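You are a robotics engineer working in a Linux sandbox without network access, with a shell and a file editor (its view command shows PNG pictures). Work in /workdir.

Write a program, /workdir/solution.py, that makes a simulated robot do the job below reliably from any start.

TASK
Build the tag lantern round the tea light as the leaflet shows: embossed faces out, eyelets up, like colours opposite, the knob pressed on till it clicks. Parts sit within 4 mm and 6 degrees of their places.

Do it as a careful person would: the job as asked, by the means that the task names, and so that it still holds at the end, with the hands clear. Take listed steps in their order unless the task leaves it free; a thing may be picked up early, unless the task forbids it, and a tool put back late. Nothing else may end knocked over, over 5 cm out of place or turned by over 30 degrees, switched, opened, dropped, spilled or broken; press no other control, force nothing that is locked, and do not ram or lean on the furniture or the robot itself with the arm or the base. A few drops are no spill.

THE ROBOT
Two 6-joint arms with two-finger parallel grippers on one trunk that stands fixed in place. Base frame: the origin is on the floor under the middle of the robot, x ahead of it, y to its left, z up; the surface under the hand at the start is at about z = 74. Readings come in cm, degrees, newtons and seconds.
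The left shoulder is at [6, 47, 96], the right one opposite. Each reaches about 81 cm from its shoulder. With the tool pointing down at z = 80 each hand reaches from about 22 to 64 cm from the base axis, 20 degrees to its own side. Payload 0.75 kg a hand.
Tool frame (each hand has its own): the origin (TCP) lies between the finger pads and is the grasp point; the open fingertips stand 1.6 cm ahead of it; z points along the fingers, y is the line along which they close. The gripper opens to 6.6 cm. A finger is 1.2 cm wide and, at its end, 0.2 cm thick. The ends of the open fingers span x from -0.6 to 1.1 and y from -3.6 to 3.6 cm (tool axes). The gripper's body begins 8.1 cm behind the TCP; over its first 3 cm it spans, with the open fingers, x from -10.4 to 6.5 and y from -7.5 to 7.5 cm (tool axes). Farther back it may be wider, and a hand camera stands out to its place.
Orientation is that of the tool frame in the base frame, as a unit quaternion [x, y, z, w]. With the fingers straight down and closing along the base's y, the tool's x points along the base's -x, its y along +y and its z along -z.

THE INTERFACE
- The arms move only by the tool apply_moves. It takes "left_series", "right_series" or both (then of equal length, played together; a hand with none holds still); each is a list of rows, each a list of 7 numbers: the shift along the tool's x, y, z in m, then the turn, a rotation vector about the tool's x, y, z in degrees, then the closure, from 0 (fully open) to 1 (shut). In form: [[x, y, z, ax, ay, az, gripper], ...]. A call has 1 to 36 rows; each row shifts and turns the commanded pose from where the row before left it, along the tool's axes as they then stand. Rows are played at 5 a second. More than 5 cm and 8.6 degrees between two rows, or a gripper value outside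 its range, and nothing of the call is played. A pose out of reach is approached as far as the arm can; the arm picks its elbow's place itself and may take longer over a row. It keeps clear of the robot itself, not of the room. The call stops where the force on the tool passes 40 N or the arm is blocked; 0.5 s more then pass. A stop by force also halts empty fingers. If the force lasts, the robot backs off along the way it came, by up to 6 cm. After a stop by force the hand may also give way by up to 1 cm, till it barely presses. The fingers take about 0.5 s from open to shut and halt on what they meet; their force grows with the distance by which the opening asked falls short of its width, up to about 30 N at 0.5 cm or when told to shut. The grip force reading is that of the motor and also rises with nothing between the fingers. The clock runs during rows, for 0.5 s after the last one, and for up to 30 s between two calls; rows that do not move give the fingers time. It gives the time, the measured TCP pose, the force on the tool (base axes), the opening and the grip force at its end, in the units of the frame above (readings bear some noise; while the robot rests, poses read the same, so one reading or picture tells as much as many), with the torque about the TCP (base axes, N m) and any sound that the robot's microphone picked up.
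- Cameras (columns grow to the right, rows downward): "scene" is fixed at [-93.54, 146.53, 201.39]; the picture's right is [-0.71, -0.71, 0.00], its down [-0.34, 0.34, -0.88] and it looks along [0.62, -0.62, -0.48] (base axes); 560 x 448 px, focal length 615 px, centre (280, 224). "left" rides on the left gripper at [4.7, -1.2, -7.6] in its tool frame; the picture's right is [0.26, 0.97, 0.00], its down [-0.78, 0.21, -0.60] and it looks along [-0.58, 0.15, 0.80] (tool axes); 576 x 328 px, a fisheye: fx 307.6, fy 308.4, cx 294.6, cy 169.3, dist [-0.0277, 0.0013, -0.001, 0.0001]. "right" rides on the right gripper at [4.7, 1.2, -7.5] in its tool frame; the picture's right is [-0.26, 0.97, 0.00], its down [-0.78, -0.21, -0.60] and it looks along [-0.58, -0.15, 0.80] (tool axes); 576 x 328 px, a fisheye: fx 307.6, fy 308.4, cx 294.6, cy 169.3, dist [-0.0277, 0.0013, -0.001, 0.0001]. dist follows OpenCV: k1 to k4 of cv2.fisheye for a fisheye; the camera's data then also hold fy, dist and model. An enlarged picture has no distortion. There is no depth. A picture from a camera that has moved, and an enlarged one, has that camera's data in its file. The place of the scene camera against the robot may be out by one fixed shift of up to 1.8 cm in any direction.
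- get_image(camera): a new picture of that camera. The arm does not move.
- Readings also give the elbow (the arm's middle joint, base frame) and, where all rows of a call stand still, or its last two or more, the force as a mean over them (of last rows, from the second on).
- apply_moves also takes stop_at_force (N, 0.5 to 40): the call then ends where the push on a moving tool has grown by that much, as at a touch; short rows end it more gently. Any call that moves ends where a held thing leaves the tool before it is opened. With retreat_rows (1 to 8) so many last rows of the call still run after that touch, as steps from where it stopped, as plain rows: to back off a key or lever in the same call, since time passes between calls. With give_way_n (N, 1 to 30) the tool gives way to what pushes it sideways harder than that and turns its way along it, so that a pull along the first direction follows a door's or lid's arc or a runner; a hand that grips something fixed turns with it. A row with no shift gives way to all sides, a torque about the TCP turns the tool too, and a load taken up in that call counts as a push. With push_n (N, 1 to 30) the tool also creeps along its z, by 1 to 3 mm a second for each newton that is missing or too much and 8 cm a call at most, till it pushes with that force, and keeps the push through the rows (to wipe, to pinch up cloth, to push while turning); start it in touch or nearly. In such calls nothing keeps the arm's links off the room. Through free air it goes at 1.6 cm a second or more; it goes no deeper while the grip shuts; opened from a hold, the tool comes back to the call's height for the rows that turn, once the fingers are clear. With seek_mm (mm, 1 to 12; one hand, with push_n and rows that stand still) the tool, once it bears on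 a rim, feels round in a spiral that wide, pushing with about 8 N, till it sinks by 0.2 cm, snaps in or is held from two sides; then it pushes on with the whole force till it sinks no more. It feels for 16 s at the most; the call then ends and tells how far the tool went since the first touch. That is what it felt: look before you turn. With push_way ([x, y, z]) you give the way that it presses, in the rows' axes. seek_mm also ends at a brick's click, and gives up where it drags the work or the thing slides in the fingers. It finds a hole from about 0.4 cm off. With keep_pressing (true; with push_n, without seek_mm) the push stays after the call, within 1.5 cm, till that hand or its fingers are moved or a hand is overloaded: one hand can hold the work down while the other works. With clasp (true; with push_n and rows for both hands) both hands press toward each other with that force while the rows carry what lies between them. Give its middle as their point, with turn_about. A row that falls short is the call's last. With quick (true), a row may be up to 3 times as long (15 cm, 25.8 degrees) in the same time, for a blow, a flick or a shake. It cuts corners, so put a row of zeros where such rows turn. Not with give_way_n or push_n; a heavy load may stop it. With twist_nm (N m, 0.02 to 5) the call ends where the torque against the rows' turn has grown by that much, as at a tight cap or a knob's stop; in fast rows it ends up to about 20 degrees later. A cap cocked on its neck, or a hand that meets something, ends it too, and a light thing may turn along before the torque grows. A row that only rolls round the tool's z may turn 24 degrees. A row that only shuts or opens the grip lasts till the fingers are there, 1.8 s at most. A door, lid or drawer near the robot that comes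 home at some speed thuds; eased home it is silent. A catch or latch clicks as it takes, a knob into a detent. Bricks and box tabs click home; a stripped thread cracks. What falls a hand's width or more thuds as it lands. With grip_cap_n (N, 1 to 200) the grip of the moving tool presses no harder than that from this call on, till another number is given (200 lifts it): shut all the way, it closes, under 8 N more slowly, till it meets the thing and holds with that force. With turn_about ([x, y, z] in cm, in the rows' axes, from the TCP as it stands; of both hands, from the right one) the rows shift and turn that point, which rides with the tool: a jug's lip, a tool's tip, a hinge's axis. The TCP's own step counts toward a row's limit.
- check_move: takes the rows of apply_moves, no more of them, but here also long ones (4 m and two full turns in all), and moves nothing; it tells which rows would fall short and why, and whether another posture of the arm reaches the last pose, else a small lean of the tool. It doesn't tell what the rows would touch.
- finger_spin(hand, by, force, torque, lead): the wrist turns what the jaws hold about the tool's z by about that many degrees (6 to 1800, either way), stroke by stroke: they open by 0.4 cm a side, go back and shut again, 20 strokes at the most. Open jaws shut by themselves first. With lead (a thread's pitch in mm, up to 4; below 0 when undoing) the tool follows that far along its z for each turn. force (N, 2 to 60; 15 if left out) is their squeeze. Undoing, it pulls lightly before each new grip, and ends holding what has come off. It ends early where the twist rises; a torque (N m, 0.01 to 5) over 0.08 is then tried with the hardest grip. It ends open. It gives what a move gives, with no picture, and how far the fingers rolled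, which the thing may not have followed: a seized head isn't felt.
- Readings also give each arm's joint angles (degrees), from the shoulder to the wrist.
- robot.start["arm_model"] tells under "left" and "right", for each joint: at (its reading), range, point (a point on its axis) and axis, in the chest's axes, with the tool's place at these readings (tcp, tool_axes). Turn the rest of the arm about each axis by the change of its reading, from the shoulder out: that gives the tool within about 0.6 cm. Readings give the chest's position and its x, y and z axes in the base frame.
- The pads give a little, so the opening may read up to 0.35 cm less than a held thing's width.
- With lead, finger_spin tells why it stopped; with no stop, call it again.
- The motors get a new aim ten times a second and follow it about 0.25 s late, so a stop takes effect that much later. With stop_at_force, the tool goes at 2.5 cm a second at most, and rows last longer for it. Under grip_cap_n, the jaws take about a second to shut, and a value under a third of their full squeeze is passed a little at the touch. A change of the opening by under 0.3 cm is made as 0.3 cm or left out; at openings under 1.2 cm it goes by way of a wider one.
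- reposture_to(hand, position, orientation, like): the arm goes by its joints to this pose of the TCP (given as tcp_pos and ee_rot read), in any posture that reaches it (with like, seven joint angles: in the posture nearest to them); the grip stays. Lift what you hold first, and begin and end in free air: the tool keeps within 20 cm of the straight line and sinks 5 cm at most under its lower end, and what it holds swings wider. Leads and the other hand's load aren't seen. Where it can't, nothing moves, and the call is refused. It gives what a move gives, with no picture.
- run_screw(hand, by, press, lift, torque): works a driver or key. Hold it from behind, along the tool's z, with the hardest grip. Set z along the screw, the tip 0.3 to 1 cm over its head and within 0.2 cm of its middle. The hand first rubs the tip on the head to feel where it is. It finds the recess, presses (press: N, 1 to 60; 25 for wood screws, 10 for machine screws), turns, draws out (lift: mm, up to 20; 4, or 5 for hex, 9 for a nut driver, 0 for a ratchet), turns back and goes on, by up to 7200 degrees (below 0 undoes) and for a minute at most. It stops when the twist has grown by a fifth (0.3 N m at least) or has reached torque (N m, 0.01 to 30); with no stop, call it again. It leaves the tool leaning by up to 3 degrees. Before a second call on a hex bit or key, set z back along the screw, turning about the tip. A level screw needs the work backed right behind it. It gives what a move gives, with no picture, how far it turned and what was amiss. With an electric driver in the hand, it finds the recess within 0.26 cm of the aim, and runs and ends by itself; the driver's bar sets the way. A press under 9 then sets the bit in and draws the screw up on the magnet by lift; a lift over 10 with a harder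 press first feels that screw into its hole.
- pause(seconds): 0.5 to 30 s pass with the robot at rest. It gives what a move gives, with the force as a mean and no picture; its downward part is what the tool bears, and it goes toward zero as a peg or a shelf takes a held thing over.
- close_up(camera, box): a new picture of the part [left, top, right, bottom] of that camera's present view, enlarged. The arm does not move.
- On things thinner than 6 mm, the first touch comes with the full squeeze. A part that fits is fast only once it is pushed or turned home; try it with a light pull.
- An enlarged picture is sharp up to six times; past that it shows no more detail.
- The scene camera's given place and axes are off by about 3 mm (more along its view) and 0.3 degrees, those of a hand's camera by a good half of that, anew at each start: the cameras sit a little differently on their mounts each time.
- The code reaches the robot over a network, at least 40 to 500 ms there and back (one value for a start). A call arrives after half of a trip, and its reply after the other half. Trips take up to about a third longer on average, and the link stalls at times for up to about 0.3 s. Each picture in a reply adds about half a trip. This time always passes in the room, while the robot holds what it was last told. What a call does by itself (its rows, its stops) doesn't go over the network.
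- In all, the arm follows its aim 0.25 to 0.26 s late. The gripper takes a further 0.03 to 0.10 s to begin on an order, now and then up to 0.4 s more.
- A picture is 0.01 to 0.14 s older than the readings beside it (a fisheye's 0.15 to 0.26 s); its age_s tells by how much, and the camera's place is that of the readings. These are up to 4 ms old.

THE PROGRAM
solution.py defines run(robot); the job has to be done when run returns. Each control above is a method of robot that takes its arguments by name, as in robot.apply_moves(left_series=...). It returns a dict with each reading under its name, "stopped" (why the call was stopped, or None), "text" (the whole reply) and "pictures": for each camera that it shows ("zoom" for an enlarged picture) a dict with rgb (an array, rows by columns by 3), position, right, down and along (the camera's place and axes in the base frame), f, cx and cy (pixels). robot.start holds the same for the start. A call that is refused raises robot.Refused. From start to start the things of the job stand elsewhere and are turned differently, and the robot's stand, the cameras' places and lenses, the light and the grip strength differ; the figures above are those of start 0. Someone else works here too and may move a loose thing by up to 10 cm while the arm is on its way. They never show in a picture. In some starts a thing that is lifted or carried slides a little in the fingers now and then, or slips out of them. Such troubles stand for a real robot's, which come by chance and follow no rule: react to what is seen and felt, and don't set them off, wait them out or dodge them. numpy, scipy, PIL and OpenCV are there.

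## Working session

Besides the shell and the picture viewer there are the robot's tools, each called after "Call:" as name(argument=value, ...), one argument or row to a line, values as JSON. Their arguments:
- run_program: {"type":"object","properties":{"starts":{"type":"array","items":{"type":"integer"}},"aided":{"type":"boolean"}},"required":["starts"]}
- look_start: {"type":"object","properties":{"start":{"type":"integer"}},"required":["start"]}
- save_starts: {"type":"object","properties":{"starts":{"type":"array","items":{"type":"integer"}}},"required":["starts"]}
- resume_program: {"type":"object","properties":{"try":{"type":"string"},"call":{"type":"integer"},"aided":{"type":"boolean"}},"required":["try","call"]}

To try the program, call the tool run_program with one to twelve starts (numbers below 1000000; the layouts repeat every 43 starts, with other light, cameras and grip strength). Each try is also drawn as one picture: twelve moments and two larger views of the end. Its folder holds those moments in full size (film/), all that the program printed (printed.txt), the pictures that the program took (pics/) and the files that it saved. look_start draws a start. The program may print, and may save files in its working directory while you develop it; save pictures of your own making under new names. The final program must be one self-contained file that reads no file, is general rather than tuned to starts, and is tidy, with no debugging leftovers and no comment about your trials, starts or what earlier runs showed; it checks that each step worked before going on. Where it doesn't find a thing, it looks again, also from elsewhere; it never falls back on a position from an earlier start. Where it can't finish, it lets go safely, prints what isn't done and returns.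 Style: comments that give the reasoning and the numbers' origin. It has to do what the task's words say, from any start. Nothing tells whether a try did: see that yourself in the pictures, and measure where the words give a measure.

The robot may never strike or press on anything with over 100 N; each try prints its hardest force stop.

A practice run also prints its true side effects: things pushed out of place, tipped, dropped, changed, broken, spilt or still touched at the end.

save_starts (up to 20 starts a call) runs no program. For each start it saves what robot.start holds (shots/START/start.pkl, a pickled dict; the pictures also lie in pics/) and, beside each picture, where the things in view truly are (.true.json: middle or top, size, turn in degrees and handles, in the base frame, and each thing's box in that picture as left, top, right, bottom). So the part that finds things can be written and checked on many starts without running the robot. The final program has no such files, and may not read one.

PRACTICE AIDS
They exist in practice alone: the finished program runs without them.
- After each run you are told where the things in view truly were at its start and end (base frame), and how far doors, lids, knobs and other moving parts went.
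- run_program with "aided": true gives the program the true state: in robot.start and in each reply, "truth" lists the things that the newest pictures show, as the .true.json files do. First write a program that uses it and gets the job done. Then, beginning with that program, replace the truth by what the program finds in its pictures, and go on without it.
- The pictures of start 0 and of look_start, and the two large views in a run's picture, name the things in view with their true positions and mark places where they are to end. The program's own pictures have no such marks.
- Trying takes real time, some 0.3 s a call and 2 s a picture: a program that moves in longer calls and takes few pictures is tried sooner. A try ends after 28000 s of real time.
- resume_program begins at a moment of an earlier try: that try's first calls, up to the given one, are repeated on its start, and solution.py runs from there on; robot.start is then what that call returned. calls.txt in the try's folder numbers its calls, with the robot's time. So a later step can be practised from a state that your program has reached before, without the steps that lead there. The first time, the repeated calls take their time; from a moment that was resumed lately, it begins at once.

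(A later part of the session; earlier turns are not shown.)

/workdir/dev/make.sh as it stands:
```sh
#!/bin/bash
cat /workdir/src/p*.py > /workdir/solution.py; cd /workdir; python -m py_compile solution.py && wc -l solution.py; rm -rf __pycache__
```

```bash
cd /workdir; cat src/p70_build.py
```

```text
# ======================================================================================
# Building the lantern.
# ======================================================================================

# How a part goes in. `low` are its points that enter first and `depth` is how far they go below the
# rim; it counts as in once it is within `slack` of that. The other hand watches at `slant` from the
# vertical. Afterwards the part has `play` (cm and degrees, as a body's doubt) in its seat.
Joint = collections.namedtuple("Joint", "grips low depth slack slant play")
TAG_JOINT = Joint(tag_grips, box_corners((0,), (-2.7, 2.7), (0,)), POST_LENGTH - SOCKET_DEPTH, 0.45, 55,
                  (0.04, 0.06, 0.02, 0.4, 0.3, 0.5))
JOINTS = {
    TEA_LIGHT: Joint(tea_light_grips, circle(1.9, 0, sides=4), RECESS_DEPTH, 0.33, 60, (0.05, 0.05, 0.02, 0.3, 0.3, 0)),
    POST: Joint(post_grips, square(0.8, 0), SOCKET_DEPTH, 0.7, 58, (0.02, 0.02, 0.02, 0.5, 0.5, 0.7)),
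    PINK_TAG: TAG_JOINT,
    TEAL_TAG: TAG_JOINT,
    FRAME: Joint(frame_grips, np.array(CORNERS), PIN_LENGTH, 0.35, 70, (0.15, 0.15, 0.03, 0.3, 0.3, 1.0)),
    ROOF: Joint(roof_grips, square(2.1, -SPIGOT_DEPTH), SPIGOT_DEPTH, 0.4, 70, (0.15, 0.15, 0.03, 0.3, 0.3, 1.5)),
    KNOB: Joint(knob_grips, np.array([[0, 0, -1.1]]), PIN_LENGTH, 0.4, 75, (0.03, 0.03, 0.1, 0.5, 0.5, 0)),
}

# These go in by one corner: drawn in, it finds the hole even when 2 mm off, and pushed to the wall
# it guides the rest. Waypoints are (that corner's height over the rim, inset, tilt).
FUNNELS = {
    TEA_LIGHT: [(0.3, 0.15, 10), (-0.18, 0.15, 10), (-0.2, -0.1, 10), (-0.45, -0.1, 2), (-0.7, 0, 0)],
    POST: [(0.3, 0.25, 8), (-0.25, 0.25, 8), (-0.3, -0.1, 8), (-0.6, -0.12, 5), (-1.1, -0.12, 1), (-1.9, -0.1, 0)],
    ROOF: [(0.3, 0.25, 4), (-0.2, 0.25, 4), (-0.25, -0.1, 4), (-0.6, -0.1, 1), (-1.25, 0, 0)],
}


def clear_height(part):
    """How far over its seat a part is 1.1 cm clear of the rim, or for a tag, of the posts' pins."""
    return JOINTS[part.shape].depth + 1.1 + PIN_LENGTH * (part.name == "tag")


class Builder(Hands):
    def build(self):
        self.survey()
        self.bring_foot_near()
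        self.set_tea_light()
        self.set_posts()
        self.set_tags()
        self.set_frame()
        self.set_roof()
        self.set_knob()

    def undone(self):
        needed = collections.Counter({"tea light": 1, "post": 4, "tag": 4, "frame": 1, "roof": 1, "knob": 1})
        missing = needed - collections.Counter(part.name for part in self.built)
        return [f"{name} ({count} to go)" for name, count in missing.items()] + ["the knob's click"]

    def clear_hands(self):
        """Parks both hands; what one still holds is first laid down on a free spot."""
        for arm in sorted((self.right, self.left), key=lambda arm: arm.held is None):
            for step in (self.put_down, self.park):
                try:
                    step(arm)
                except Trouble as trouble:
                    print(f"Clearing the {arm.side} hand: {trouble}.")

    def building_place(self, without=()):
        """Where both arms reach every side of the lantern: near the table's front, a little to the
        right, since the right arm must stand upright over the tags. The way there must be free."""
        foot = self.foot
        others = [body for body in self.things if body not in (foot, *without)]
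        front = max(35.0, self.table_front + 6)
        places = [foot.T] + [upright((front + dx, y, foot.at[2]), yaw_of(foot.T) + wrap(yaw - yaw_of(foot.T), 90))
                             for dx, y, yaw in itertools.product((0, 2, 4, 7, 10), range(-8, 5), (-5, 10, 25))]

        def cost(T):
            x = max(T[0, 3], front)
            return (((x - front) / 2.5) ** 2 + ((T[1, 3] + 6 + 0.4 * (x - 35)) / 3) ** 2
                    + (wrap(yaw_of(T) - 10, 90) / 15) ** 2 - 0.7 * (T is foot.T))

        return next((T for T in sorted(places, key=cost) if self.foot_can_slide(T, others)), foot.T)

    def foot_can_slide(self, goal, others):
        """Whether the foot passes these things with 1 cm to spare, or as much as it has now."""
        others = [(body.shape, body.world) for body in others]
        need = min(1.0, self.room([(FOOT, self.foot.T)], others, -9) - 0.1)
        way = [between(self.foot.T, goal, part) for part in np.linspace(1, 0.1, 10)]
        return all(self.room([(FOOT, T)], others, need) >= need for T in way)

    def clear_site(self):
        """Lays aside the loose parts that keep the foot more than 1.5 cm from its best place."""
        loose = {self.roof: self.right, self.tea_light: self.left, self.frame: self.left}
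        best = self.building_place(loose)

        def is_aside(part):
            return not self.worker.held and self.foot_can_slide(best, [part])

        for part, arm in loose.items():
            if np.linalg.norm(difference(self.building_place(), best)[:2]) > 1.5 and not is_aside(part):
                if self.knob not in self.things:  # nothing may be laid on it
                    with contextlib.suppress(Trouble):
                        self.find(self.right, self.knob)
                self.keep_trying(arm, part, lambda: is_aside(part) or self.lay_anew(arm, part, [Body(best)]))

    def bring_foot_near(self):
        foot = self.foot
        for _ in range(5):
            self.clear_site()
            goal = self.building_place()
            if goal is foot.T:
                return
            seats = [(4 * (1 - part), between(foot.T, goal, part)) for part in (1, 0.5)]
            for arm in (self.right, self.left):
                plan = self.plan(arm, foot, foot_grips(), lambda _: seats, 4)
                if plan:
                    break
            else:
                return
            grip, width, seat = plan
            self.park(self.other(arm))
            try:
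                self.take(arm, foot, grip, width)
                arm.line(seat @ grip, step=1.0, free=False)
                self.let_go(arm)
            except Trouble as trouble:
                print(f"foot: {trouble}; looking again")
                arm.release()
                self.back_off(arm)
            self.find_lantern(arm)

    def find_lantern(self, arm):
        """Looks where the foot now stands, with all that is built on it; it always lies flat on the table."""
        foot, look = self.foot, LOOKS[FOOT]
        believed = foot.T = upright([*foot.at[:2], TABLE_Z + FOOT_HEIGHT], yaw_of(foot.T))
        foot.doubt = np.array([1.0, 1.0, 0, 0, 0, 6])
        height = outline(*self.built)[:, 2].max() - foot.at[2]
        round_about = [(make_blocks(((-13, 13), (-13, 13), (-3, height))), believed)]
        for swing in (0, 30, -30):
            azimuth = bearing(foot.at - arm.shoulder) + swing
            self.travel(arm, self.viewpoint(arm, outline(foot), 27 + height / 2, 42, [azimuth], round_about))
            overview = self.overview(arm)
            score = patches([overview], look.test, look.width, [look.height])
            for place in [foot.at[:2]] + peaks(score * around(foot.at, 16), 2):
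                view, hand = self.picture(arm, outline(*self.built) + [*(place - foot.at[:2]), 0], 3), arm.hand.T
                starts = [upright([*place, believed[2, 3]], yaw_of(believed) + yaw) for yaw in range(-30, 46, 15)]
                best_of(foot, starts, lambda: Fit([view], self.landmarks, [foot]).search(1.3).run().support()[0])
                if Fit([view], self.landmarks, [foot, arm.hand]).run().merit(20, 60) > ENOUGH_SUPPORT:
                    foot.T = foot.T @ upright((0, 0, 0), -90 * round(wrap(yaw_of(foot.T) - yaw_of(believed)) / 90))
                    return
                foot.T, arm.hand.T = believed, hand
        raise Lost(foot)

    def set_tea_light(self):
        self.fit(self.left, self.tea_light, self.foot, spun(pose(-RECESS_DEPTH * UP), 20), [self.foot])

    def set_posts(self):
        """The far sockets come first, so that no post stands in the hand's way."""
        shoulder = self.left.shoulder
        sockets = sorted(CORNERS, key=lambda corner: -np.linalg.norm(apply(self.foot.T, corner) - shoulder))
        for corner in sockets:
            seats = spun(pose(corner - SOCKET_DEPTH * UP), 90)
            # Posts that were stood aside go first. One that is far off may suit only a nearer socket.
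            spare = sorted((post for post in self.posts if post not in self.built),
                           key=lambda post: (post.parent is not None, post.at[1]))
            post = next((post for post in spare if self.plan_fitting(self.left, post, self.foot, seats)), spare[0])
            self.fit(self.left, post, self.foot, seats, [self.foot])

    def set_tags(self):
        """Pink first, as in the leaflet. The second of a colour goes opposite the first."""
        sides = [0, 90, 180, 270]
        for kind in (PINK_TAG, TEAL_TAG):
            allowed = sides
            pair = [tag for tag in self.tags if tag.shape is kind]
            for tag in sorted(pair, key=lambda tag: -np.linalg.norm(tag.at - self.right.shoulder)):
                if tag not in self.built:
                    seats = [upright(PITCH * heading(side), side) for side in allowed]
                    self.fit(self.right, tag, self.foot, seats, self.posts)
                side = round(yaw_of(tag.T) / 90) % 4 * 90
                sides, allowed = [other for other in sides if other != side], [(side + 180) % 360]

    def set_frame(self):
        self.fit(self.left, self.frame, self.foot, spun(pose((POST_LENGTH - SOCKET_DEPTH) * UP), 90), self.posts)

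    def set_roof(self):
        self.fit(self.right, self.roof, self.frame, spun(pose(FRAME_HEIGHT * UP), 90), [self.frame])

    def set_knob(self):
        self.forget(self.knob)  # with the tags gone, it shows better which end has the hole
        self.fit(self.right, self.knob, self.roof, spun(pose((CUPOLA_TOP + 1.1) * UP), 30), [self.roof])
        for _ in range(5):
            if self.link.clicked:
                return
            try:
                self.press_knob(self.right)
            except Trouble as trouble:
                print(f"knob: {trouble}; trying again")
                self.back_off(self.right)
        if not self.link.clicked:
            raise Trouble("the knob is on its pin but has not clicked")

    def press_knob(self, arm):
        """With the shut fingertips, since between them it would slide at about the 15 N that it needs.
        The push grows by some 1.5 N a step, until the click or well short of the robot's 40 N limit."""
        knob, top = self.knob, apply(self.knob.world, 1.1 * UP)
        toward = min(range(-180, 180, 30), key=lambda way: abs(wrap(way - bearing(top - arm.shoulder))))
        self.park(self.other(arm))
        self.travel(arm, tips(top + 3.5 * UP, toward, 0))
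        arm.grip(0)
        for height in (1.0, 0.4):
            fit = Fit(self.pictures(arm, outline(knob)), self.landmarks + [knob], [arm.hand]).search(2).run()
            if fit.support(self.roof)[0] < 0.4:
                raise Lost(self.roof)
            arm.correct(arm.hand.T)
            arm.line(tips(top + height * UP, toward, 0))
        arm.settle(tips(top + 0.4 * UP, toward, 0), 0.12)
        arm.line(tips(top - 0.2 * UP, toward, 0), step=0.3, free=False)
        joints = arm.joints()
        for depth in np.arange(0.8, 6.5, 0.3):
            stopped = arm.bear_down(joints, depth)["stopped"]
            slid = np.linalg.norm(difference(arm.pose(), arm.pose(joints))[:2]) > 0.5
            if self.link.clicked or stopped or slid or arm.reading("contact_force")[2] > 33:
                break
        arm.bear_down(arm.joints(), 0)
        arm.line(shifted(arm.pose(), 4 * UP), step=0.8, free=False)

    def fit(self, arm, part, parent, seats, base):
        """Brings a part to one of its `seats`, which are given in the frame of the `parent`."""
        self.keep_trying(arm, part, lambda: self.place(arm, part, parent, seats, base))

    def keep_trying(self, arm, part, step):
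        """Repeats a step with a part, which lies on this arm's side, until it tells that it has worked."""
        trouble, self.stale, self.laid = None, [], []
        for _ in range(12):
            try:
                if trouble:
                    self.recover(part, trouble)
                trouble = None
                if part not in self.things:
                    self.find(arm, part)
                if step():
                    return
            except Trouble as new:
                print(f"{part.name}: {new}; trying again")
                trouble = new
        raise Trouble(f"the {part.name} could not be put in its place")

    def place(self, usual, part, parent, seats, base):
        """One go at it, from wherever the part is, and by the other arm if the usual one can't;
        tells whether the part then sits in its seat."""
        joint, self.link.clicked = JOINTS[part.shape], False
        arms = self.free_arms(usual)
        for arm in arms:
            plan = self.plan_fitting(arm, part, parent, seats)
            if plan:
                break
        else:
            self.make_way(arms[0], part, parent, seats)
            return False
        grip, width, chosen = plan
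        seat = Body(inverse(parent.world) @ chosen, parent=parent)
        self.park(self.other(arm))
        if not arm.held:
            self.take(arm, part, grip, width)
            self.lift(arm)
        self.insert(arm, joint, seat, [body for body in base if np.linalg.norm((body.at - seat.at)[:2]) < 5])
        self.let_go(arm)
        part.attach(parent)
        if not (self.link.clicked or self.confirm(arm, part, seat)):
            return False
        part.T, part.doubt, self.seats[part] = seat.T, np.array(joint.play, float), seat.T
        self.built.append(part)
        return True

    def plan_fitting(self, arm, part, parent, seats, without=()):
        offers = [(0, parent.world @ seat) for seat in seats]
        return self.plan(arm, part, JOINTS[part.shape].grips(), lambda _: offers, clear_height(part) + 1.6, without)

    def make_way(self, arm, part, parent, seats):
        """No grip suits both ends of the way. If spare posts are in the hand's way they are stood
        aside, so that the leaflet's order is kept; else the part itself is laid anew."""
        spare = [post for post in self.posts if post in self.things and post not in self.built + [part]]
        for count in range(1, 0 if arm.held else 4):
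            for posts in itertools.combinations(spare, count):
                if self.plan_fitting(arm, part, parent, seats, posts):
                    return self.lay_anew(self.left, posts[0], [part] + [post for post in spare if post is not posts[0]])
        self.lay_anew(arm, part)

    def recover(self, part, trouble):
        """Backs off, lays down what is held in vain, and looks for whatever was lost."""
        lost, arm = trouble.part if isinstance(trouble, Lost) else None, self.worker
        if isinstance(trouble, Slipped):
            self.link.call("pause", seconds=3)  # it may still roll
        self.stale.append(self.last_look)
        self.park(self.other(arm))
        self.back_off(arm)
        if arm.held is not part:
            self.put_down(arm)
        if lost is self.foot:
            self.park(arm)
            self.find_lantern(self.other(arm))
        elif lost in self.posts and lost in self.built:
            self.park(arm)
            self.right_post(self.other(arm), lost)
        elif lost is self.frame and lost in self.built:
            self.put_down(arm)
            self.built.remove(lost)
            del self.seats[lost]
            self.set_frame()
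        elif lost and lost is arm.held:
            self.find_in_hand(arm)
        elif lost in self.things:
            self.forget(lost)
            if not self.find_on_lantern(arm, lost):
                self.find(arm, lost)

    def find_on_lantern(self, arm, part):
        """Whether a part that was lost over the lantern lies on top of it. A search reaches some 2 cm."""
        if part.shape not in (TEA_LIGHT, FRAME, ROOF) or np.linalg.norm((part.at - self.foot.at)[:2]) > 8:
            return False
        look = LOOKS[part.shape]
        rise = outline(*self.built)[:, 2].max() - 0.7 - TABLE_Z  # it may lie between the pins, or in a hollow
        look = look._replace(height=look.height + rise, origin=look.origin + rise)
        for place in apply(self.foot.T, [[0, 0, 0], *square(2.3, 0)]):
            with contextlib.suppress(Trouble):
                if self.inspect(arm, part, look, place[:2]):
                    self.things.append(part)
                    return True
        return False

    def check_frame(self, views):
        """A roof that falls on it may knock one side up onto its pins, which tilts it by 6 degrees."""
        frame = self.frame
        seated, play = frame.T, frame.doubt
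        frame.doubt = np.array([0.3, 0.3, 0.3, 3, 3, 2])
        share = Fit(views, [frame], [frame]).run().support()[0]
        if share > 0.7 and tilt_of(frame.T) > 3.5:
            raise Lost(frame, "has come off its pins")
        frame.T, frame.doubt = seated, play

    def check_post(self, post, views):
        """A tag that is drawn out may drag a post up by 1 cm, where it leans by some 8 degrees and sticks."""
        if Fit(views, [post], [post]).support()[0] > 0.6:
            return
        seat, play = self.seats[post], post.doubt
        post.doubt = np.array([0.05, 0.05, 0.4, 1.5, 1.5, 1])
        starts = [pose(seat[:3, 3] + 0.8 * UP, turn(5 * heading(way)) @ seat[:3, :3]) for way in range(0, 360, 45)]
        share = best_of(post, starts, lambda: Fit(views, [post], [post]).search().polish().merit(50, 100))
        post.doubt = play
        if share > 0.6 and post.T[2, 3] > seat[2, 3] + 0.4:
            raise Lost(post, "sticks aslant in its socket")
        post.T = seat

    def right_post(self, arm, post):
        """The shut fingertips stroke it upright, so that it drops back; they stop 1.5 mm short of where it belongs."""
        seat, leaning = self.foot.world @ self.seats[post], POST_LENGTH * post.world[:3, 2] * [1, 1, 0]
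        strokes = []
        for toward, lean in itertools.product(range(0, 360, 30), (0, 15, 30)):
            end = tips(apply(seat, (POST_LENGTH - 0.6) * UP), toward, lean)
            while gap_between(make_hand(0), end, POST, seat) < 0.15:
                end = shifted(end, 0.05 * heading(bearing(leaning)))
            start = shifted(end, leaning + 2 * unit(leaning))
            strokes.append((lean / 30, [(start, 0), (end, 0)], start, end))
        stroke, opening = self.choose(arm, strokes, self.obstacles(arm, [post])), arm.reading("opening")
        if stroke is None:
            raise Trouble("the leaning post is out of reach")
        arm.grip(0)
        self.travel(arm, stroke[0])
        arm.line(*stroke[::-1], step=0.3, free=False)
        post.T = self.seats[post]
        self.park(arm)
        arm.grip(opening)

    def aim(self, seat, base):
        """The seat's pose; posts lean a little in their sockets, and what goes on them must follow their tops."""
        posts = [post for post in base if post.shape is POST]
        if not posts:
            return seat.world
        tops = np.array([apply(post.T, POST_LENGTH * UP)[:2] for post in posts]) @ [1, 1j]
        sockets = np.array([PITCH * np.sign(post.T[:2, 3]) for post in posts]) @ [1, 1j]
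        shift, yaw = tops.mean() - sockets.mean(), np.angle(np.vdot(sockets - sockets.mean(), tops - tops.mean()))
        R = turn([0, 0, yaw / RAD]) @ seat.T[:3, :3]
        return self.foot.world @ pose(seat.T[:3, 3] + [shift.real, shift.imag, 0], R)

    def insert(self, arm, joint, seat, base):
        """Measures the held part over its seat and puts it in; after a miss it lifts it and measures anew."""
        part = arm.held
        focus = self.focus(part, seat, joint)
        clear = clear_height(part)

        def station(height):
            return arm.carrying(self.aim(seat, base) @ pose(height * UP))

        self.travel(arm, station(clear + 1.3))
        arm.line(station(clear))
        # The watching hand must see what the other can't: a tag's face and edge, the knob along the closing line.
        azimuths = {"tag": yaw_of(seat.world) + np.array([45, 135, -45, -135]),
                    "knob": bearing(station(0)[:3, 1]) + np.array([0, 180])}.get(part.name)
        stations = [station(height) for height in (0, joint.depth, clear + 3)] + self.funnel(arm, joint, seat)[:2]
        self.watch(arm, focus, joint.slant, azimuths, stations)
        for misses in range(8):
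            if azimuths is None and misses in (2, 4, 6):  # a view measures poorly along its own line, so try another
                with contextlib.suppress(Trouble):
                    last = bearing(seat.at - self.other(arm).camera.at)
                    self.watch(arm, focus, joint.slant, [last - 35, last + 35], stations)
            views = self.measure(arm, base, focus).views
            for body in base:
                if body.shape is POST:
                    self.check_post(body, views)
                elif body is self.frame:
                    self.check_frame(views)
            try:
                if self.enter(arm, joint, seat, base, focus, misses):
                    return
            except Slipped:
                return  # it may have dropped right in; the pictures will tell
            arm.line(shifted(arm.pose(), (clear - 0.5 - self.height(part, seat)) * UP), step=0.4, free=False)
        raise Trouble(f"the {part.name} won't go in")

    def height(self, part, seat):
        return part.at[2] - seat.at[2]

    def enter(self, arm, joint, seat, base, focus, misses):
        """One try at the last centimetres; tells whether the part went down into its seat."""
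        if arm.held.shape in FUNNELS:
            return self.ease_in(arm, joint, seat, base, focus, misses)
        return (self.slide_in if arm.held.name == "tag" else self.lower_on)(arm, joint, seat, base, focus)

    def first_corner(self, arm, joint, seat):
        """The corner toward the shoulder goes in first: that tilt brings the wrist nearer."""
        return min(joint.low.round(6), key=lambda point: np.linalg.norm(apply(seat.world, point) - arm.shoulder))

    def funnel(self, arm, joint, seat, misses=0):
        """The tool's poses for a part that goes in by a corner. The joints' friction may swallow
        the push to the wall, so that grows by 0.7 mm with each miss."""
        low, more = self.first_corner(arm, joint, seat), 0.07 * min(misses, 3)
        return [arm.carrying(entering(seat.world, low, joint.depth + over, inset - more * (inset < 0), tilt))
                for over, inset, tilt in FUNNELS.get(arm.held.shape, [])]

    def ease_in(self, arm, joint, seat, base, focus, misses):
        """Measures the part again once it is tilted over the rim, and leads it down the funnel."""
        part = arm.held
        arm.line(self.funnel(arm, joint, seat)[0])
        self.measure(arm, base, focus)
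        first, *rest = self.funnel(arm, joint, seat, misses)
        arm.settle(first, 0.05, point=apply(arm.pads.T @ part.T, self.first_corner(arm, joint, seat)))
        arm.line(*rest, step=0.25, free=False)
        return self.height(part, seat) < joint.slack

    def pass_rim(self, arm, joint, seat, base, focus, within, depth):
        """Lines the part up over the rim, measures it again from there, and dips it `depth` deep."""
        def rim():
            return self.aim(seat, base) @ pose(joint.depth * UP)

        arm.line(arm.carrying(shifted(rim(), max(0.4, self.height(arm.held, seat) - joint.depth - 0.5) * UP)))
        arm.line(arm.carrying(shifted(rim(), 0.3 * UP)), free=False)
        self.measure(arm, base, focus)
        if not self.line_up(arm, rim(), joint.low, within):
            return False
        self.dip(arm, self.height(arm.held, seat) - joint.depth + depth)
        short = self.height(arm.held, seat) - joint.depth + depth
        if depth / 2 < short < depth - 0.15:
            self.dip(arm, short + 0.3)  # 3 mm more, or 2 N: it follows if only the shoulder's friction held it back
        return joint.depth - self.height(arm.held, seat) > depth / 2

    def slide_in(self, arm, joint, seat, base, focus):
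        """A tag has 0.6 mm to spare across its grooves and 1 mm along, and is checked twice on its way.
        With a corner on a post it would swing in the fingers, which shows right after the dip. Beside a
        groove it can still go down by splaying the posts, and would wedge 1 cm over the foot; 7 cm in,
        such posts stand 5 mm too far apart at the top, and still have play in their sockets."""
        tag = arm.held

        def runs_true():
            self.measure(arm, base, focus, pushed=True)
            tops = np.array([apply(inverse(tag.world) @ post.world, (POST_LENGTH - 1) * UP)[:2] for post in base])
            return tilt_of(tag.world) < 4 and np.abs(tops[:, 0]).max() < 0.22 and np.ptp(tops[:, 1]) < 2 * PITCH + 0.31

        if not (self.pass_rim(arm, joint, seat, base, focus, (0.035, 0.08), 0.8) and runs_true()):
            return False
        heights = joint.depth - np.array([1.6, 2.4, 3.3, 4.4, 5.6, 7])
        arm.creep(*[arm.carrying(seat.world @ pose(height * UP)) for height in heights])
        if not runs_true():
            return False
        arm.line(arm.carrying(seat.world @ pose(0.1 * UP)), step=0.4, free=False)
        return self.height(tag, seat) < joint.slack + 0.2

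    def lower_on(self, arm, joint, seat, base, focus):
        """The pins' cones find the frame's holes from 2.5 mm off, the knob's from 1.3 mm. A part that
        comes to rest on a tip is nudged a few times, too lightly to shift the lantern."""
        part = arm.held
        self.pass_rim(arm, joint, seat, base, focus, (0.05, 0.05), 0.5)
        for _ in range(5):
            if self.height(part, seat) < joint.depth - 0.25:
                arm.line(arm.carrying(self.aim(seat, base) @ pose(-0.15 * UP)), step=0.25, free=False)
                break
            arm.line(arm.carrying(self.aim(seat, base) @ pose((joint.depth - 0.4) * UP)), free=False)
        return self.height(part, seat) < joint.slack or self.link.clicked

    def focus(self, part, seat, joint):
        """Points round the rim that the part must pass."""
        rim = joint.low[0, 2] + joint.depth
        halves = {"tag": (0.8, 3.9), "frame": (3.9, 3.9), "roof": (4.0, 4.0), "tea light": (2.2, 2.2)}
        x, y = (np.linspace(-half, half, int(half) + 2) for half in halves.get(part.name, (1.4, 1.4)))
        return apply(seat.world, box_corners(x, y, (rim + 0.05, rim + 2.2)))

    def confirm(self, arm, part, seat):
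        """Whether the part, let go, sits in its seat: that explains the pictures as well as any pose
        near by, or else the best pose is within 3 mm and 4 degrees of it."""
        other, points, shares = self.other(arm), outline(part), []
        views = self.side_views(other, points) + self.pictures(arm, points)
        Fit(views, self.landmarks, [arm.hand]).run()
        for T, doubt in ((seat.T, JOINTS[part.shape].play), (part.T, (0.25, 0.25, 0.25, 2.5, 2.5, 2.5))):
            part.T, part.doubt = T, np.array(doubt, float)
            Fit(views, [part], [part]).run()
            shares.append(Fit(views, self.landmarks + [part], [part, arm.hand, other.hand]).polish().support(part)[0])
        if max(shares) < 0.35:
            raise Lost(part)
        # Of a tag in its grooves only the top shows well, and that but to 6 mm. One that has
        # missed a groove is 9 mm aside (half a post and half a tag), or wedged 1 cm too high.
        is_tag = part.name == "tag"
        top = pose(TAG_HEIGHT * UP * is_tag)
        miss = inverse(seat.world @ top) @ part.world @ top
        miss[2, 3] = max(miss[2, 3], 0)  # it can't have sunk into its seat
        askew = max(tilt_of(miss) * (not is_tag), abs(yaw_of(miss)) * (part.shape not in (TEA_LIGHT, KNOB)))
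        near = np.linalg.norm(miss[:3, 3]) < 0.3 + 0.35 * is_tag and askew < 4
        return near or shares[0] > max(0.6, 0.95 * shares[1])
```

```bash
cd /workdir; sed -i 's/if share > 0.7 and tilt_of(frame.T) > 3.5:/if share > 0.7 and tilt_of(frame.T) > 2.5:/' src/p70_build.py; grep -n "tilt_of(frame.T)" src/p70_build.py; cat dev/r619.py; cat dev/drop.py; ls runs | tail -20
```

```text
331:        if share > 0.7 and tilt_of(frame.T) > 2.5:
import sys; sys.path.insert(0,'/workdir/dev')
from dev import *
def run(robot):
    try:
        c=restore(robot,'/workdir/runs/057_start619/cp_10.pkl')
        for arm in (c.left,c.right): arm.lose_command(); arm.seen_error=np.eye(4); arm.closure=1-arm.reading('opening')/6.55; arm.refresh()
        c.forget(c.frame); c.find(c.left,c.frame); part=c.frame
        log('#### lowest corner',apply(part.world,part.shape.corners)[:,2].min(),err(part))
        obs=c.obstacles(c.left,[part])
        log('gaps',sorted(round(c.room([(make_hand(open_for(w)),part.world@g)],obs,-9),2) for _,g,w in frame_grips() if c.left.posture(part.world@g) is not None))
        seats=spun(pose((POST_LENGTH - SOCKET_DEPTH) * UP), 90)
        log('plan',c.plan_fitting(c.left,part,c.foot,seats) is not None)
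    except Exception: log(traceback.format_exc())
import sys; sys.path.insert(0,'/workdir/dev')
from dev import *
import dev
LEFT={'tea light':1,'frame':2,'roof':2}; RNG=[None]; CELL=[None]
_play=Arm.play
def play(self,rows):
    names=[f.name for f in traceback.extract_stack()]
    if self.held and LEFT.get(self.held.name) and 'insert' in names and 'travel' in names and len(rows)>8:
        LEFT[self.held.name]-=1
        u=RNG[0].random(); k=int((len(rows)-1)*min(1,(u*1.25)**.7))
        rows=[list(r) for r in rows[:k+2]]+[[0]*7]*0
        self.closure=float(np.clip(1-(self.reading('opening')+2.2)/6.55,0,1))
        for r in rows[k:]: r[6]=self.closure
        rows.append([0]*6+[self.closure]); part=self.held; self.held=None
        _play(self,rows); self.lose_command(); self.held=part
        log('#### DROP',part.name,'%.2f'%u,self.pose()[:3,3]); raise Slipped(self.release())
    return _play(self,rows)
Arm.play=play
@after(Builder,'find_on_lantern')
def _(self,r,arm,part):
    if r: log('#### ON LANTERN',err(part))
@after(Survey,'find')
def _(self,r,arm,part,*a):
    if len(self.built)>1 or not a: log('#### FOUND',err(part))
def run(robot):
    try:
        RNG[0]=np.random.default_rng(int(abs(robot.start['pictures']['left']['rgb'].sum())))
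        c=Builder(robot); c.build(); c.clear_hands(); log('ALL DONE')
    except Exception: log(traceback.format_exc())
056_start613
056_start614
056_start615
056_start616
056_start617
056_start618
056_start619
057_start594
057_start619
058_start619
059_start620
059_start621
059_start622
059_start623
059_start624
059_start625
059_start626
059_start627
060_start624
061_start624
```

```bash
cd /workdir; cat src/p60_job.py
```

```text
# ======================================================================================
# Grips and seats. A grip is the tool's pose in the part's frame.
# ======================================================================================

def tips(at, toward, lean, roll=0.0):
    """The tool's pose with the middle between the fingers' ends at a point."""
    return tool(at, toward, lean, roll) @ pose([-np.mean(FINGER_END[0]), 0, -FINGER_END[2]])


def low_tips(at, toward, lean):
    """The same with the fingers' lower corners at that point's height."""
    return tips(at + np.ptp(FINGER_END[0]) / 2 * np.sin(lean * RAD) * UP, toward, lean)


def foot_grips():
    """One finger in the recess, the other against a side or, if need be, a corner."""
    for side, lean, way in itertools.product(range(0, 360, 45), (0, 15, 30, 40), (90, -90)):
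        outside = 5.0 if side % 90 == 0 else 7.0
        middle = heading(side) * (outside + 1.9) / 2 - (RECESS_DEPTH - 0.05) * UP
        yield (lean / 40) ** 2 + (side % 90 > 0), low_tips(middle, side + way, lean), outside - 1.9


def tea_light_grips():
    """The fingers keep off the foot."""
    for toward, lean in itertools.product(range(0, 360, 20), (0, 15, 30, 45)):
        yield abs(lean - 15) / 40, low_tips(1.05 * UP, toward, lean), 3.8


def post_grips():
    """The more the hand leans, the lower it must grip for its camera to see the post's lower end."""
    for toward, (lean, height) in itertools.product(range(0, 360, 90), ((10, 8.5), (20, 6.2), (30, 4.7), (40, 3.7))):
        yield abs(lean - 20) / 40, tool(height * UP, toward, lean), 1.6


def tag_grips():
    """By the faces, near the top, so that the fingers end between the posts."""
    for toward, lean, roll in itertools.product((90, -90), (0, 10, 20, 30), (0, 180)):
        if lean or not roll:
            yield lean / 30, tips((TAG_HEIGHT - 2.3) * UP + heading(toward) * lean / 40, toward, lean, roll), 0.2


def frame_grips(leans=(0, 15, 30, 40)):
    """Across one of the four bars."""
    for side, lean, way in itertools.product(range(0, 360, 90), leans, (90, -90)):
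        middle = 3.35 * heading(side) + heading(side + way) * lean / 60 + 0.25 * UP
        yield abs(lean - 15) / 50, low_tips(middle, side + way, lean), 2.3


def roof_grips(leans=(0, 10, 20, 30, 40)):
    """By the cupola; past 70 degrees the fingers must lie higher to clear the slope."""
    for toward, lean in itertools.product(range(0, 360, 90), leans):
        yield lean / 50, low_tips((2.2 + max(0, lean - 70) / 35) * UP, toward, lean), 2.85


def fallen_roof_grips():
    """By the cupola, or by the spigot if the roof lies upside down with the cupola out of reach."""
    yield from roof_grips(range(0, 91, 10))
    for toward, lean in itertools.product(range(0, 360, 90), range(130, 231, 25)):
        yield 0, tips(-(0.2 + np.ptp(FINGER_END[0]) / 2 * abs(np.sin(lean * RAD))) * UP, toward, lean), 4.2


def knob_grips(leans=(0, 10, 20, 30)):
    """Across the ball, square to its axis; the fingers end 0.5 cm past its middle."""
    for toward, lean in itertools.product(range(0, 360, 30), leans):
        yield abs(wrap(lean, 180)) / 30, tips(0.2 * UP, toward, lean) @ pose([0, 0, 0.5]), 2.0


def resting(shape, R, spot):
    """The pose of a shape that is turned by R and lies on the ground with its middle over a spot."""
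    middle, corners = R @ (shape.low + shape.high) / 2, shape.corners @ R.T
    return pose(spot - np.r_[middle[:2], corners[:, 2].min()], R)


def any_lean(grips, leans):
    """Grips at any of these leans, all at the same cost."""
    return lambda: ((0, *rest) for _, *rest in grips(leans))


# For laying a part down anew: its grips, and the tilts at which it may be let go, with their costs.
# Up to 40 degrees, the roof settles upright by itself.
TURNING = {KNOB: (any_lean(knob_grips, range(-170, 181, 10)), {0: 0, 10: 0.5, 90: 5, 100: 5.5}),
           ROOF: (fallen_roof_grips, {0: 0, 20: 4, 40: 6, 131: 9}),
           FRAME: (lambda: frame_grips(range(0, 51, 10)), {0: 0}),
           POST: (post_grips, {0: 0}), TEA_LIGHT: (tea_light_grips, {0: 0})}


def entering(seat, low, height, inset=0.0, tilt=0.0):
    """A part's pose on the way to its seat. Its point `low` is `height` above its place and drawn
    `inset` toward the middle, and the part is tilted so that this point goes in first."""
    outward = np.sign(low) * [1, 1, 0]
    return seat @ pose(low - inset * outward + height * UP, turn(np.cross(UP, outward) * tilt)) @ pose(-low)


def splayed(post, tag):
    """Poses of a post that leans away from a tag by all of its play, which is about 2.3 degrees."""
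    away = bearing(post[:3, 3] - tag[:3, 3])
    return [pose(post[:3, 3], turn(2.3 * heading(away + 90 + aside)) @ post[:3, :3]) for aside in (-25, 0, 25)]


def spun(T, step):
    return [T @ upright((0, 0, 0), yaw) for yaw in range(0, 360, step)]


def in_view(arm, points):
    local = apply(inverse(arm.camera.world), points)
    pixels = project(arm.lens, local)
    return points[(local[:, 2] > 1) & ((pixels > 6) & (pixels < HAND_PICTURE - 6)).all(1)]


def outline(*bodies):
    return np.vstack([apply(body.world, body.shape.dots) for body in bodies])


def open_for(width):
    """Fingers that come at a part leave it 0.9 cm on either side."""
    return round(min(width + 1.8, 6.5), 1)


def stand_off(part, grip, opening):
    """How far behind a grip the open fingers are well clear of the part, though 1 cm out."""
    for back in (6, 8, 10):
        if gap_between(make_hand(opening), grip @ pose([0, 0, -back]), part.shape, np.eye(4)) > 1.6:
            return back
    return 11


# ======================================================================================
# Handling: taking a part, measuring it over its seat, letting go.
# ======================================================================================

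class Hands(Survey):
    def __init__(self, robot):
        super().__init__(robot)
        self.built, self.seats = [self.foot], {}
        self.worker = self.right  # the arm that last reached for something
        self.laid = []  # poses in which the part in hand has been laid before, and so of no help

    @property
    def landmarks(self):
        """What gives the lantern's place best: tags mirror their surroundings, and hide the tea light."""
        return [body for body in self.built if body.shape in (FOOT, POST, FRAME, ROOF)]

    def free_arms(self, usual):
        """The arms that may go on with a part: the one that holds it, or else both, the usual one first."""
        return [self.worker] if self.worker.held else [usual, self.other(usual)]

    def plan(self, arm, part, grips, seats, rise, without=()):
        """The grip, its width and the seat that suit best, or None. `seats` gives (cost, pose)
        pairs for a grip, and the part must come from `rise` above its seat."""
        obstacles = self.obstacles(arm, [part, *without])

        def options():
            for cost, grip, width in [(0, inverse(arm.pads.T @ part.T), arm.reading("opening"))] if arm.held else grips:
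                T, opening, shut = part.world @ grip, open_for(width), round(width, 1)
                taking = [] if arm.held else [(T, opening), (shifted(T, 4 * UP), shut),
                                              (T @ pose([0, 0, -stand_off(part, grip, opening)]), opening)]
                if taking and (T[2, 2] > -0.3 or not self.choose(arm, [(0, taking, True)], obstacles)):
                    continue
                for more, seat in seats(grip):
                    T, loose = seat @ grip, round(min(width + 1.2, 6.5), 1)
                    if T[2, 2] < -0.3:
                        leaving = [(T, loose), (T @ pose([0, 0, -5]), loose), (shifted(T, rise * UP), shut)]
                        yield cost + more, taking + leaving, grip, width, seat

        return self.choose(arm, options(), obstacles)

    def take(self, arm, part, grip, width):
        """Comes at a part along the fingers, looking twice on the way, and shuts them on it."""
        self.worker = arm
        arm.grip(open_for(width))
        far = stand_off(part, grip, open_for(width))
        # A tag hardly shows edge-on, so the first look at it is from before its face.
        aside = 4.0 * part.world[:3, 0] * (part.name == "tag")
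        self.travel(arm, shifted(part.world @ grip @ pose([0, 0, -far]), aside))
        on_board = part.parent is not None and part.parent.name == "board"
        views, free = [], [part, part.parent] if on_board else [part]
        part.doubt = np.array([0.05, 0.05, 0.02, 0.7, 0.7, 1.5] if on_board else [0.3, 0.3, 0.15, 2, 2, 3])
        for way, enough in (((far, far - 3.5), 0.35), ((0,), 0.2)):
            for view in views:  # so short a move is read to about 0.5 mm, which joins the views
                view.camera.parent.attach(arm.hand)
                view.camera.parent.doubt = np.array([0.05, 0.05, 0.05, 0.2, 0.2, 0.2])
            views.append(self.picture(arm, in_view(arm, outline(part)), 1.2))
            fit = Fit(views, [part], free + [view.camera.parent for view in views])
            fit.run() if len(views) == 1 else fit.search(0.3).polish()
            if Fit(views[-1:], [part], free).support()[0] < enough:
                raise Lost(part)
            arm.correct(arm.hand.T)
            arm.line(*[part.world @ grip @ pose([0, 0, -back]) for back in way])
        arm.settle(part.world @ grip, 0.1)
        if not width - 0.5 < arm.grip(0) < width + 0.35:
            raise Lost(part)
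        arm.hold(part, grip)

    def lift(self, arm):
        """Straight up, until the part is clear of its holder, in which it may rub."""
        part, obstacles = arm.held, self.obstacles(arm)
        clear = (up for up in range(3, 14) if self.room([(part.shape, shifted(part.world, up * UP))], obstacles) > 0.5)
        arm.line(shifted(arm.pose(), next(clear, 4) * UP), step=0.8, free=False)
        arm.line(shifted(arm.pose(), UP))

    def let_go(self, arm):
        arm.release()
        arm.grip(min(arm.reading("opening") + 1.3, 6.5))
        arm.line(arm.pose() @ pose([0, 0, -5]), step=1.0)

    def back_off(self, arm):
        """Out of whatever the hand was doing: upward with what it holds, else back along the open fingers."""
        if not arm.held:
            arm.grip(min(arm.reading("opening") + 1.5, 6.5))
        for _ in range(5):
            T = shifted(arm.pose(), 3 * UP) if arm.held else arm.pose() @ pose([0, 0, -4])
            if self.room(arm.bodies(), self.obstacles(arm)) > 2 or arm.posture(T) is None:
                return
            arm.line(T, step=0.8, free=False)

    def spare_spots(self, arm, part, radius, shun):
        """Free places to lay a part down, flat for 4 cm round, near it and at the arm's easiest reach.
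        A hand needs 13 cm to work round the lantern, and round whatever else is to be shunned."""
        disc = Shape().solid(round_stack((radius + 1, 0.3), (radius + 1, 3), sides=12), edges=False)
        obstacles, spots = self.obstacles(arm, [part]), []
        for x, y in itertools.product(np.arange(self.table_front + radius + 4, 60, 3), range(-47, 44, 3)):
            heights = {self.ground(point) for point in circle(min(radius + 1, 4), 0, (x, y), 8)}
            spot = np.array([x, y, max(heights)])
            if len(heights) == 1 and self.room([(disc, pose(spot))], obstacles, 0.1) > 0.1:
                crowding = sum(max(0, 13 + radius + 4 * (body is self.foot) - np.linalg.norm((spot - body.at)[:2]))
                               for body in (self.foot, *shun))
                reach = abs(np.linalg.norm((spot - arm.shoulder)[:2]) - 42)
                spots.append((np.linalg.norm(spot - part.at) / 3 + reach + 3 * crowding, spot))
        return [spot for _, spot in sorted(spots, key=lambda rated: rated[0])[:8]]

    def lay_anew(self, user, part, shun=()):
        """Lays a part where and how the arm that is to use it takes it more easily: upright if it will
        stand so, else lying with its lower end away from the shoulder, since a hand leans best that way,
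        and 45 degrees outward, since a lean straight ahead would straighten the wrist."""
        if part.name == "tag":
            return self.regrip_tag(user, part)
        grips, tilts = TURNING[part.shape]
        if part.shape is KNOB and not self.worker.held:  # it is round, so any grip whose closing line is level will do
            part.T = pose(part.at, turn([0, 0, bearing(part.T[:3, 2])]) @ turn([0, tilt_of(part.T), 0]))
        size, outward = part.shape.high - part.shape.low, 45 * np.sign(user.shoulder[1])
        spots = {tilt: self.spare_spots(user, part, np.linalg.norm(size if tilt else size[:2]) / 2, shun)
                 for tilt in tilts}

        def seats(grip):
            level = turn([0, 0, 90 - bearing(grip[:3, 1])])
            for (tilt, cost), yaw, way in itertools.product(tilts.items(), range(0, 360, 30), (1, -1)):
                R = turn([0, 0, yaw]) @ turn([0, way * tilt, 0]) @ level
                for rank, spot in enumerate(spots[tilt] if tilt or way > 0 else []):
                    astray = abs(wrap(bearing(-R[:, 2]) - bearing(spot - user.shoulder) - outward)) * (tilt > 45)
                    tried = any(np.linalg.norm(T[:3, 3] - spot) < 7 and T[:3, 2] @ R[:, 2] > 0.9 for T in self.laid)
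                    yield cost + astray / 20 + rank / 20 + 3 * tried, resting(part.shape, R, spot)

        for arm in self.free_arms(user):
            plan = self.plan(arm, part, grips(), seats, 3)
            if plan:
                break
        else:
            raise Lost(part, "offers no grip that is free and within reach")
        grip, width, seat = plan
        self.park(self.other(arm))
        if not arm.held:
            self.take(arm, part, grip, width)
            self.lift(arm)
        self.set_down(arm, seat)
        self.let_go(arm)
        self.laid.append(seat)
        looks = TUMBLED if part.shape in TUMBLED and tilt_of(seat) > 45 else LOOKS
        if tilt_of(seat) < 1:
            part.T = upright([*part.at[:2], seat[2, 3]], yaw_of(part.T))
        elif not self.inspect(arm, part, looks[part.shape], part.middle[:2]):
            raise Lost(part)

    def regrip_tag(self, arm, tag):
        """A tag won't stand alone. If the grip on it is awkward it is set on its edge, where it leans on
        the loosened fingers while they turn upright along it, and shut again."""
        if not arm.held:
            raise Trouble("no grip on the tag is free and within reach")
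        old = inverse(arm.pads.T @ tag.T)
        new = min((grip for cost, grip, _ in tag_grips() if cost == 0), key=lambda grip: np.linalg.norm(grip - old))
        seats = [(rank / 20, upright(spot, yaw)) for rank, spot in enumerate(self.spare_spots(arm, tag, 4, []))
                 for yaw in range(0, 360, 20)]
        plans = [(cost, [(shifted(seat @ grip, up * UP), 1.2) for grip in (old, new) for up in (0, 3)], seat)
                 for cost, seat in seats]
        seat, = self.choose(arm, plans, self.obstacles(arm)) or [None]
        if seat is None:
            raise Trouble("there is no place to take the tag anew")
        self.park(self.other(arm))
        self.set_down(arm, seat)
        arm.release()
        arm.grip(0.7)
        arm.line(seat @ new, step=0.4)
        if arm.grip(0) < 0.05:
            raise Lost(tag)
        arm.hold(tag, new)
        arm.line(shifted(arm.pose(), 3 * UP))

    def set_down(self, arm, seat):
        """Brings the held part to rest on the ground; the last 2.5 mm are the arm's doubt of its height."""
        self.travel(arm, arm.carrying(shifted(seat, 3 * UP)))
        arm.line(arm.carrying(shifted(seat, 0.4 * UP)), step=0.6)
        arm.line(arm.carrying(shifted(seat, -0.25 * UP)), step=0.25, free=False)

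    def put_down(self, arm):
        """Sets a held part down just as it is held, on a free spot if there's a way to one."""
        part = arm.held
        if part is None:
            return
        for spot in self.spare_spots(arm, part, np.linalg.norm(part.shape.high - part.shape.low) / 2, []):
            with contextlib.suppress(Trouble):
                if arm.held:
                    self.set_down(arm, resting(part.shape, part.world[:3, :3], spot))
                break
        self.let_go(arm)

    def pictures(self, arm, focus):
        """Two enlarged pictures: the focus with what surrounds it, and the focus alone."""
        wide = outline(*self.built, *[arm.held for arm in (self.left, self.right) if arm.held])
        wide = np.vstack([focus, wide[np.linalg.norm(wide - focus.mean(0), axis=1) < 9]])
        return [self.picture(arm, points) for points in (in_view(arm, wide), in_view(arm, focus)) if len(points) > 1]

    def watch(self, arm, focus, slant, azimuths, stations):
        """Sends the other hand to look at the focus, out of the way of this one's `stations`.
        From 20 cm, some 8 cm show between its fingers; the roof is wider."""
        other = self.other(arm)
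        extra = [body for T in stations for body in arm.bodies(arm.reach(T))]
        sight = [(body.shape, body.world) for body in self.things if body is not self.foot] + arm.bodies()[:2]
        distance = 24 if arm.held.shape is ROOF else 20
        self.travel(other, self.viewpoint(other, focus, distance, slant, azimuths, extra, sight))

    def side_views(self, other, focus):
        """Pictures by the watching hand, laid on the lantern, which a touch may have shifted a little."""
        views, foot = self.pictures(other, focus), self.foot
        foot.doubt = np.array([0.3, 0.3, 0, 0, 0, 1.2])
        free = [foot, other.hand] + [body for body in (self.frame, self.roof) if body in self.built]
        start, tries = [body.T for body in free], []
        for scale in (1.3, 3, 0.7, 5):
            Fit(views, self.landmarks, free[:2]).search(scale).run()
            tries.append((Fit(views, self.landmarks, free).polish().support()[0], [body.T for body in free]))
            put(free, start)
            if tries[-1][0] > 0.8:
                break
        share, poses = max(tries, key=lambda tried: tried[0])
        if share < 0.45:
            raise Lost(foot)
        put(free, poses)
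        other.correct(other.hand.T)
        return views

    def measure(self, arm, base, focus, pushed=False):
        """Finds the held part against the `base` that is to take it, in the pictures of both hands.

        Posts stand all but straight, unless the part may have `pushed` them aside."""
        held, other, loose = arm.held, self.other(arm), [body for body in base if body is not self.foot]
        put(self.seats, self.seats.values())
        side, own = self.side_views(other, focus), self.pictures(arm, focus)
        views, both = own + side, self.landmarks + [held]
        start = arm.hand.T, arm.pads.T
        for scale in (1, 3):  # the wider search is for a part that has slid in the fingers
            arm.hand.T, arm.pads.T = start
            Fit(own, [held], [arm.pads]).search(scale).search(0.3).polish()
            Fit(views, both, [arm.hand]).search(1.6).search(0.4)
            Fit(views, [held], [arm.pads]).search(0.7 * scale).polish()
            for body in loose:
                if pushed or body.shape is not POST:
                    seat = self.seats[body]
                    starts = [seat] + (splayed(seat, inverse(self.foot.world) @ held.world) if pushed else [])
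                    best_of(body, starts, lambda: Fit(views, [body], [body]).search(2).search(1).polish().support()[0])
            fit = Fit(views, both, [arm.pads, arm.hand, other.hand] + loose).polish((6, 4, 3, 3))
            if fit.support(held)[0] > 0.45:
                arm.correct(arm.hand.T)
                return fit
        arm.hand.T, arm.pads.T = start
        raise Lost(held)

    def find_in_hand(self, arm):
        """The held part has swung in the fingers. The other hand looks at it from the side, and
        every pivot about the line on which they close is tried."""
        part, other = arm.held, self.other(arm)
        middle = np.array([0.3, 0, 0.8])  # of the pads
        pivots = [pose(middle, turn([0, angle, 0])) @ pose(-middle) for angle in range(-60, 61, 10)]
        points = np.vstack([apply(arm.pose() @ pivot @ part.T, part.shape.dots) for pivot in pivots[3:10:3]])[::5]
        sight = [(body.shape, body.world) for body in self.things if body is not part]
        azimuths = bearing(arm.pose()[:3, 1]) + np.array([20, -20, 160, -160])
        self.travel(other, self.viewpoint(other, points, 26, 65, azimuths, sight=sight))
        views = [self.picture(hand, in_view(hand, points), 1.5) for hand in (arm, other)]
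        start = other.hand.T

        def attempt():
            merit = Fit(views, [part], [arm.pads, other.hand]).search(2.5).run().merit(20, 80)
            other.hand.T = start
            return merit

        best_of(arm.pads, pivots, attempt)

    def line_up(self, arm, goal, points, within):
        """Hovers 3 mm over a pose of the held part; tells whether a dip of the shoulder alone would now
        bring its `points` there `within` so many cm along its x and y. Elbow and wrist stick and then
        jump by 1 or 2 mm: it takes some tries, and while the part goes in they had better rest."""
        grip, middle = arm.pads.T @ arm.held.T, points.mean(0)
        z, point = apply(goal, middle)[2], apply(grip, middle)
        aim = arm.dipped(arm.reach(arm.carrying(goal)), point, z + 0.3)
        rested = False
        for attempt in range(24):
            joints = arm.joints()
            miss = apply(inverse(goal) @ arm.pose(arm.dipped(joints, point, z)) @ grip, points) - points
            high_enough = 0.1 < apply(arm.pose(), point)[2] - z < 0.6
            good = high_enough and (np.abs(miss[:, :2]) < np.add(within, 0.003 * attempt)).all()
            if good and rested:
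                return True
            rested = good
            arm.follow([joints if good else np.r_[aim[0], joints[1], aim[2:]] if high_enough else aim])
        return False

    def dip(self, arm, depth):
        """Lowers the held part by the shoulder alone."""
        point = (arm.pads.T @ arm.held.T)[:3, 3]
        joints, z = arm.joints(), arm.held.at[2]
        arm.follow([arm.dipped(joints, point, z - depth * part) for part in (0.25, 0.5, 0.75, 1)], free=False)
```

```bash
cd /workdir; bash dev/make.sh; awk 'length>120' solution.py | wc -l; cp solution.py solution_062.py; cp -r src src_062; grep -n -i -E "start ?[0-9]|trial|debug|TODO|earlier run|truth" solution.py | head
```

```text
2501 solution.py
0
```

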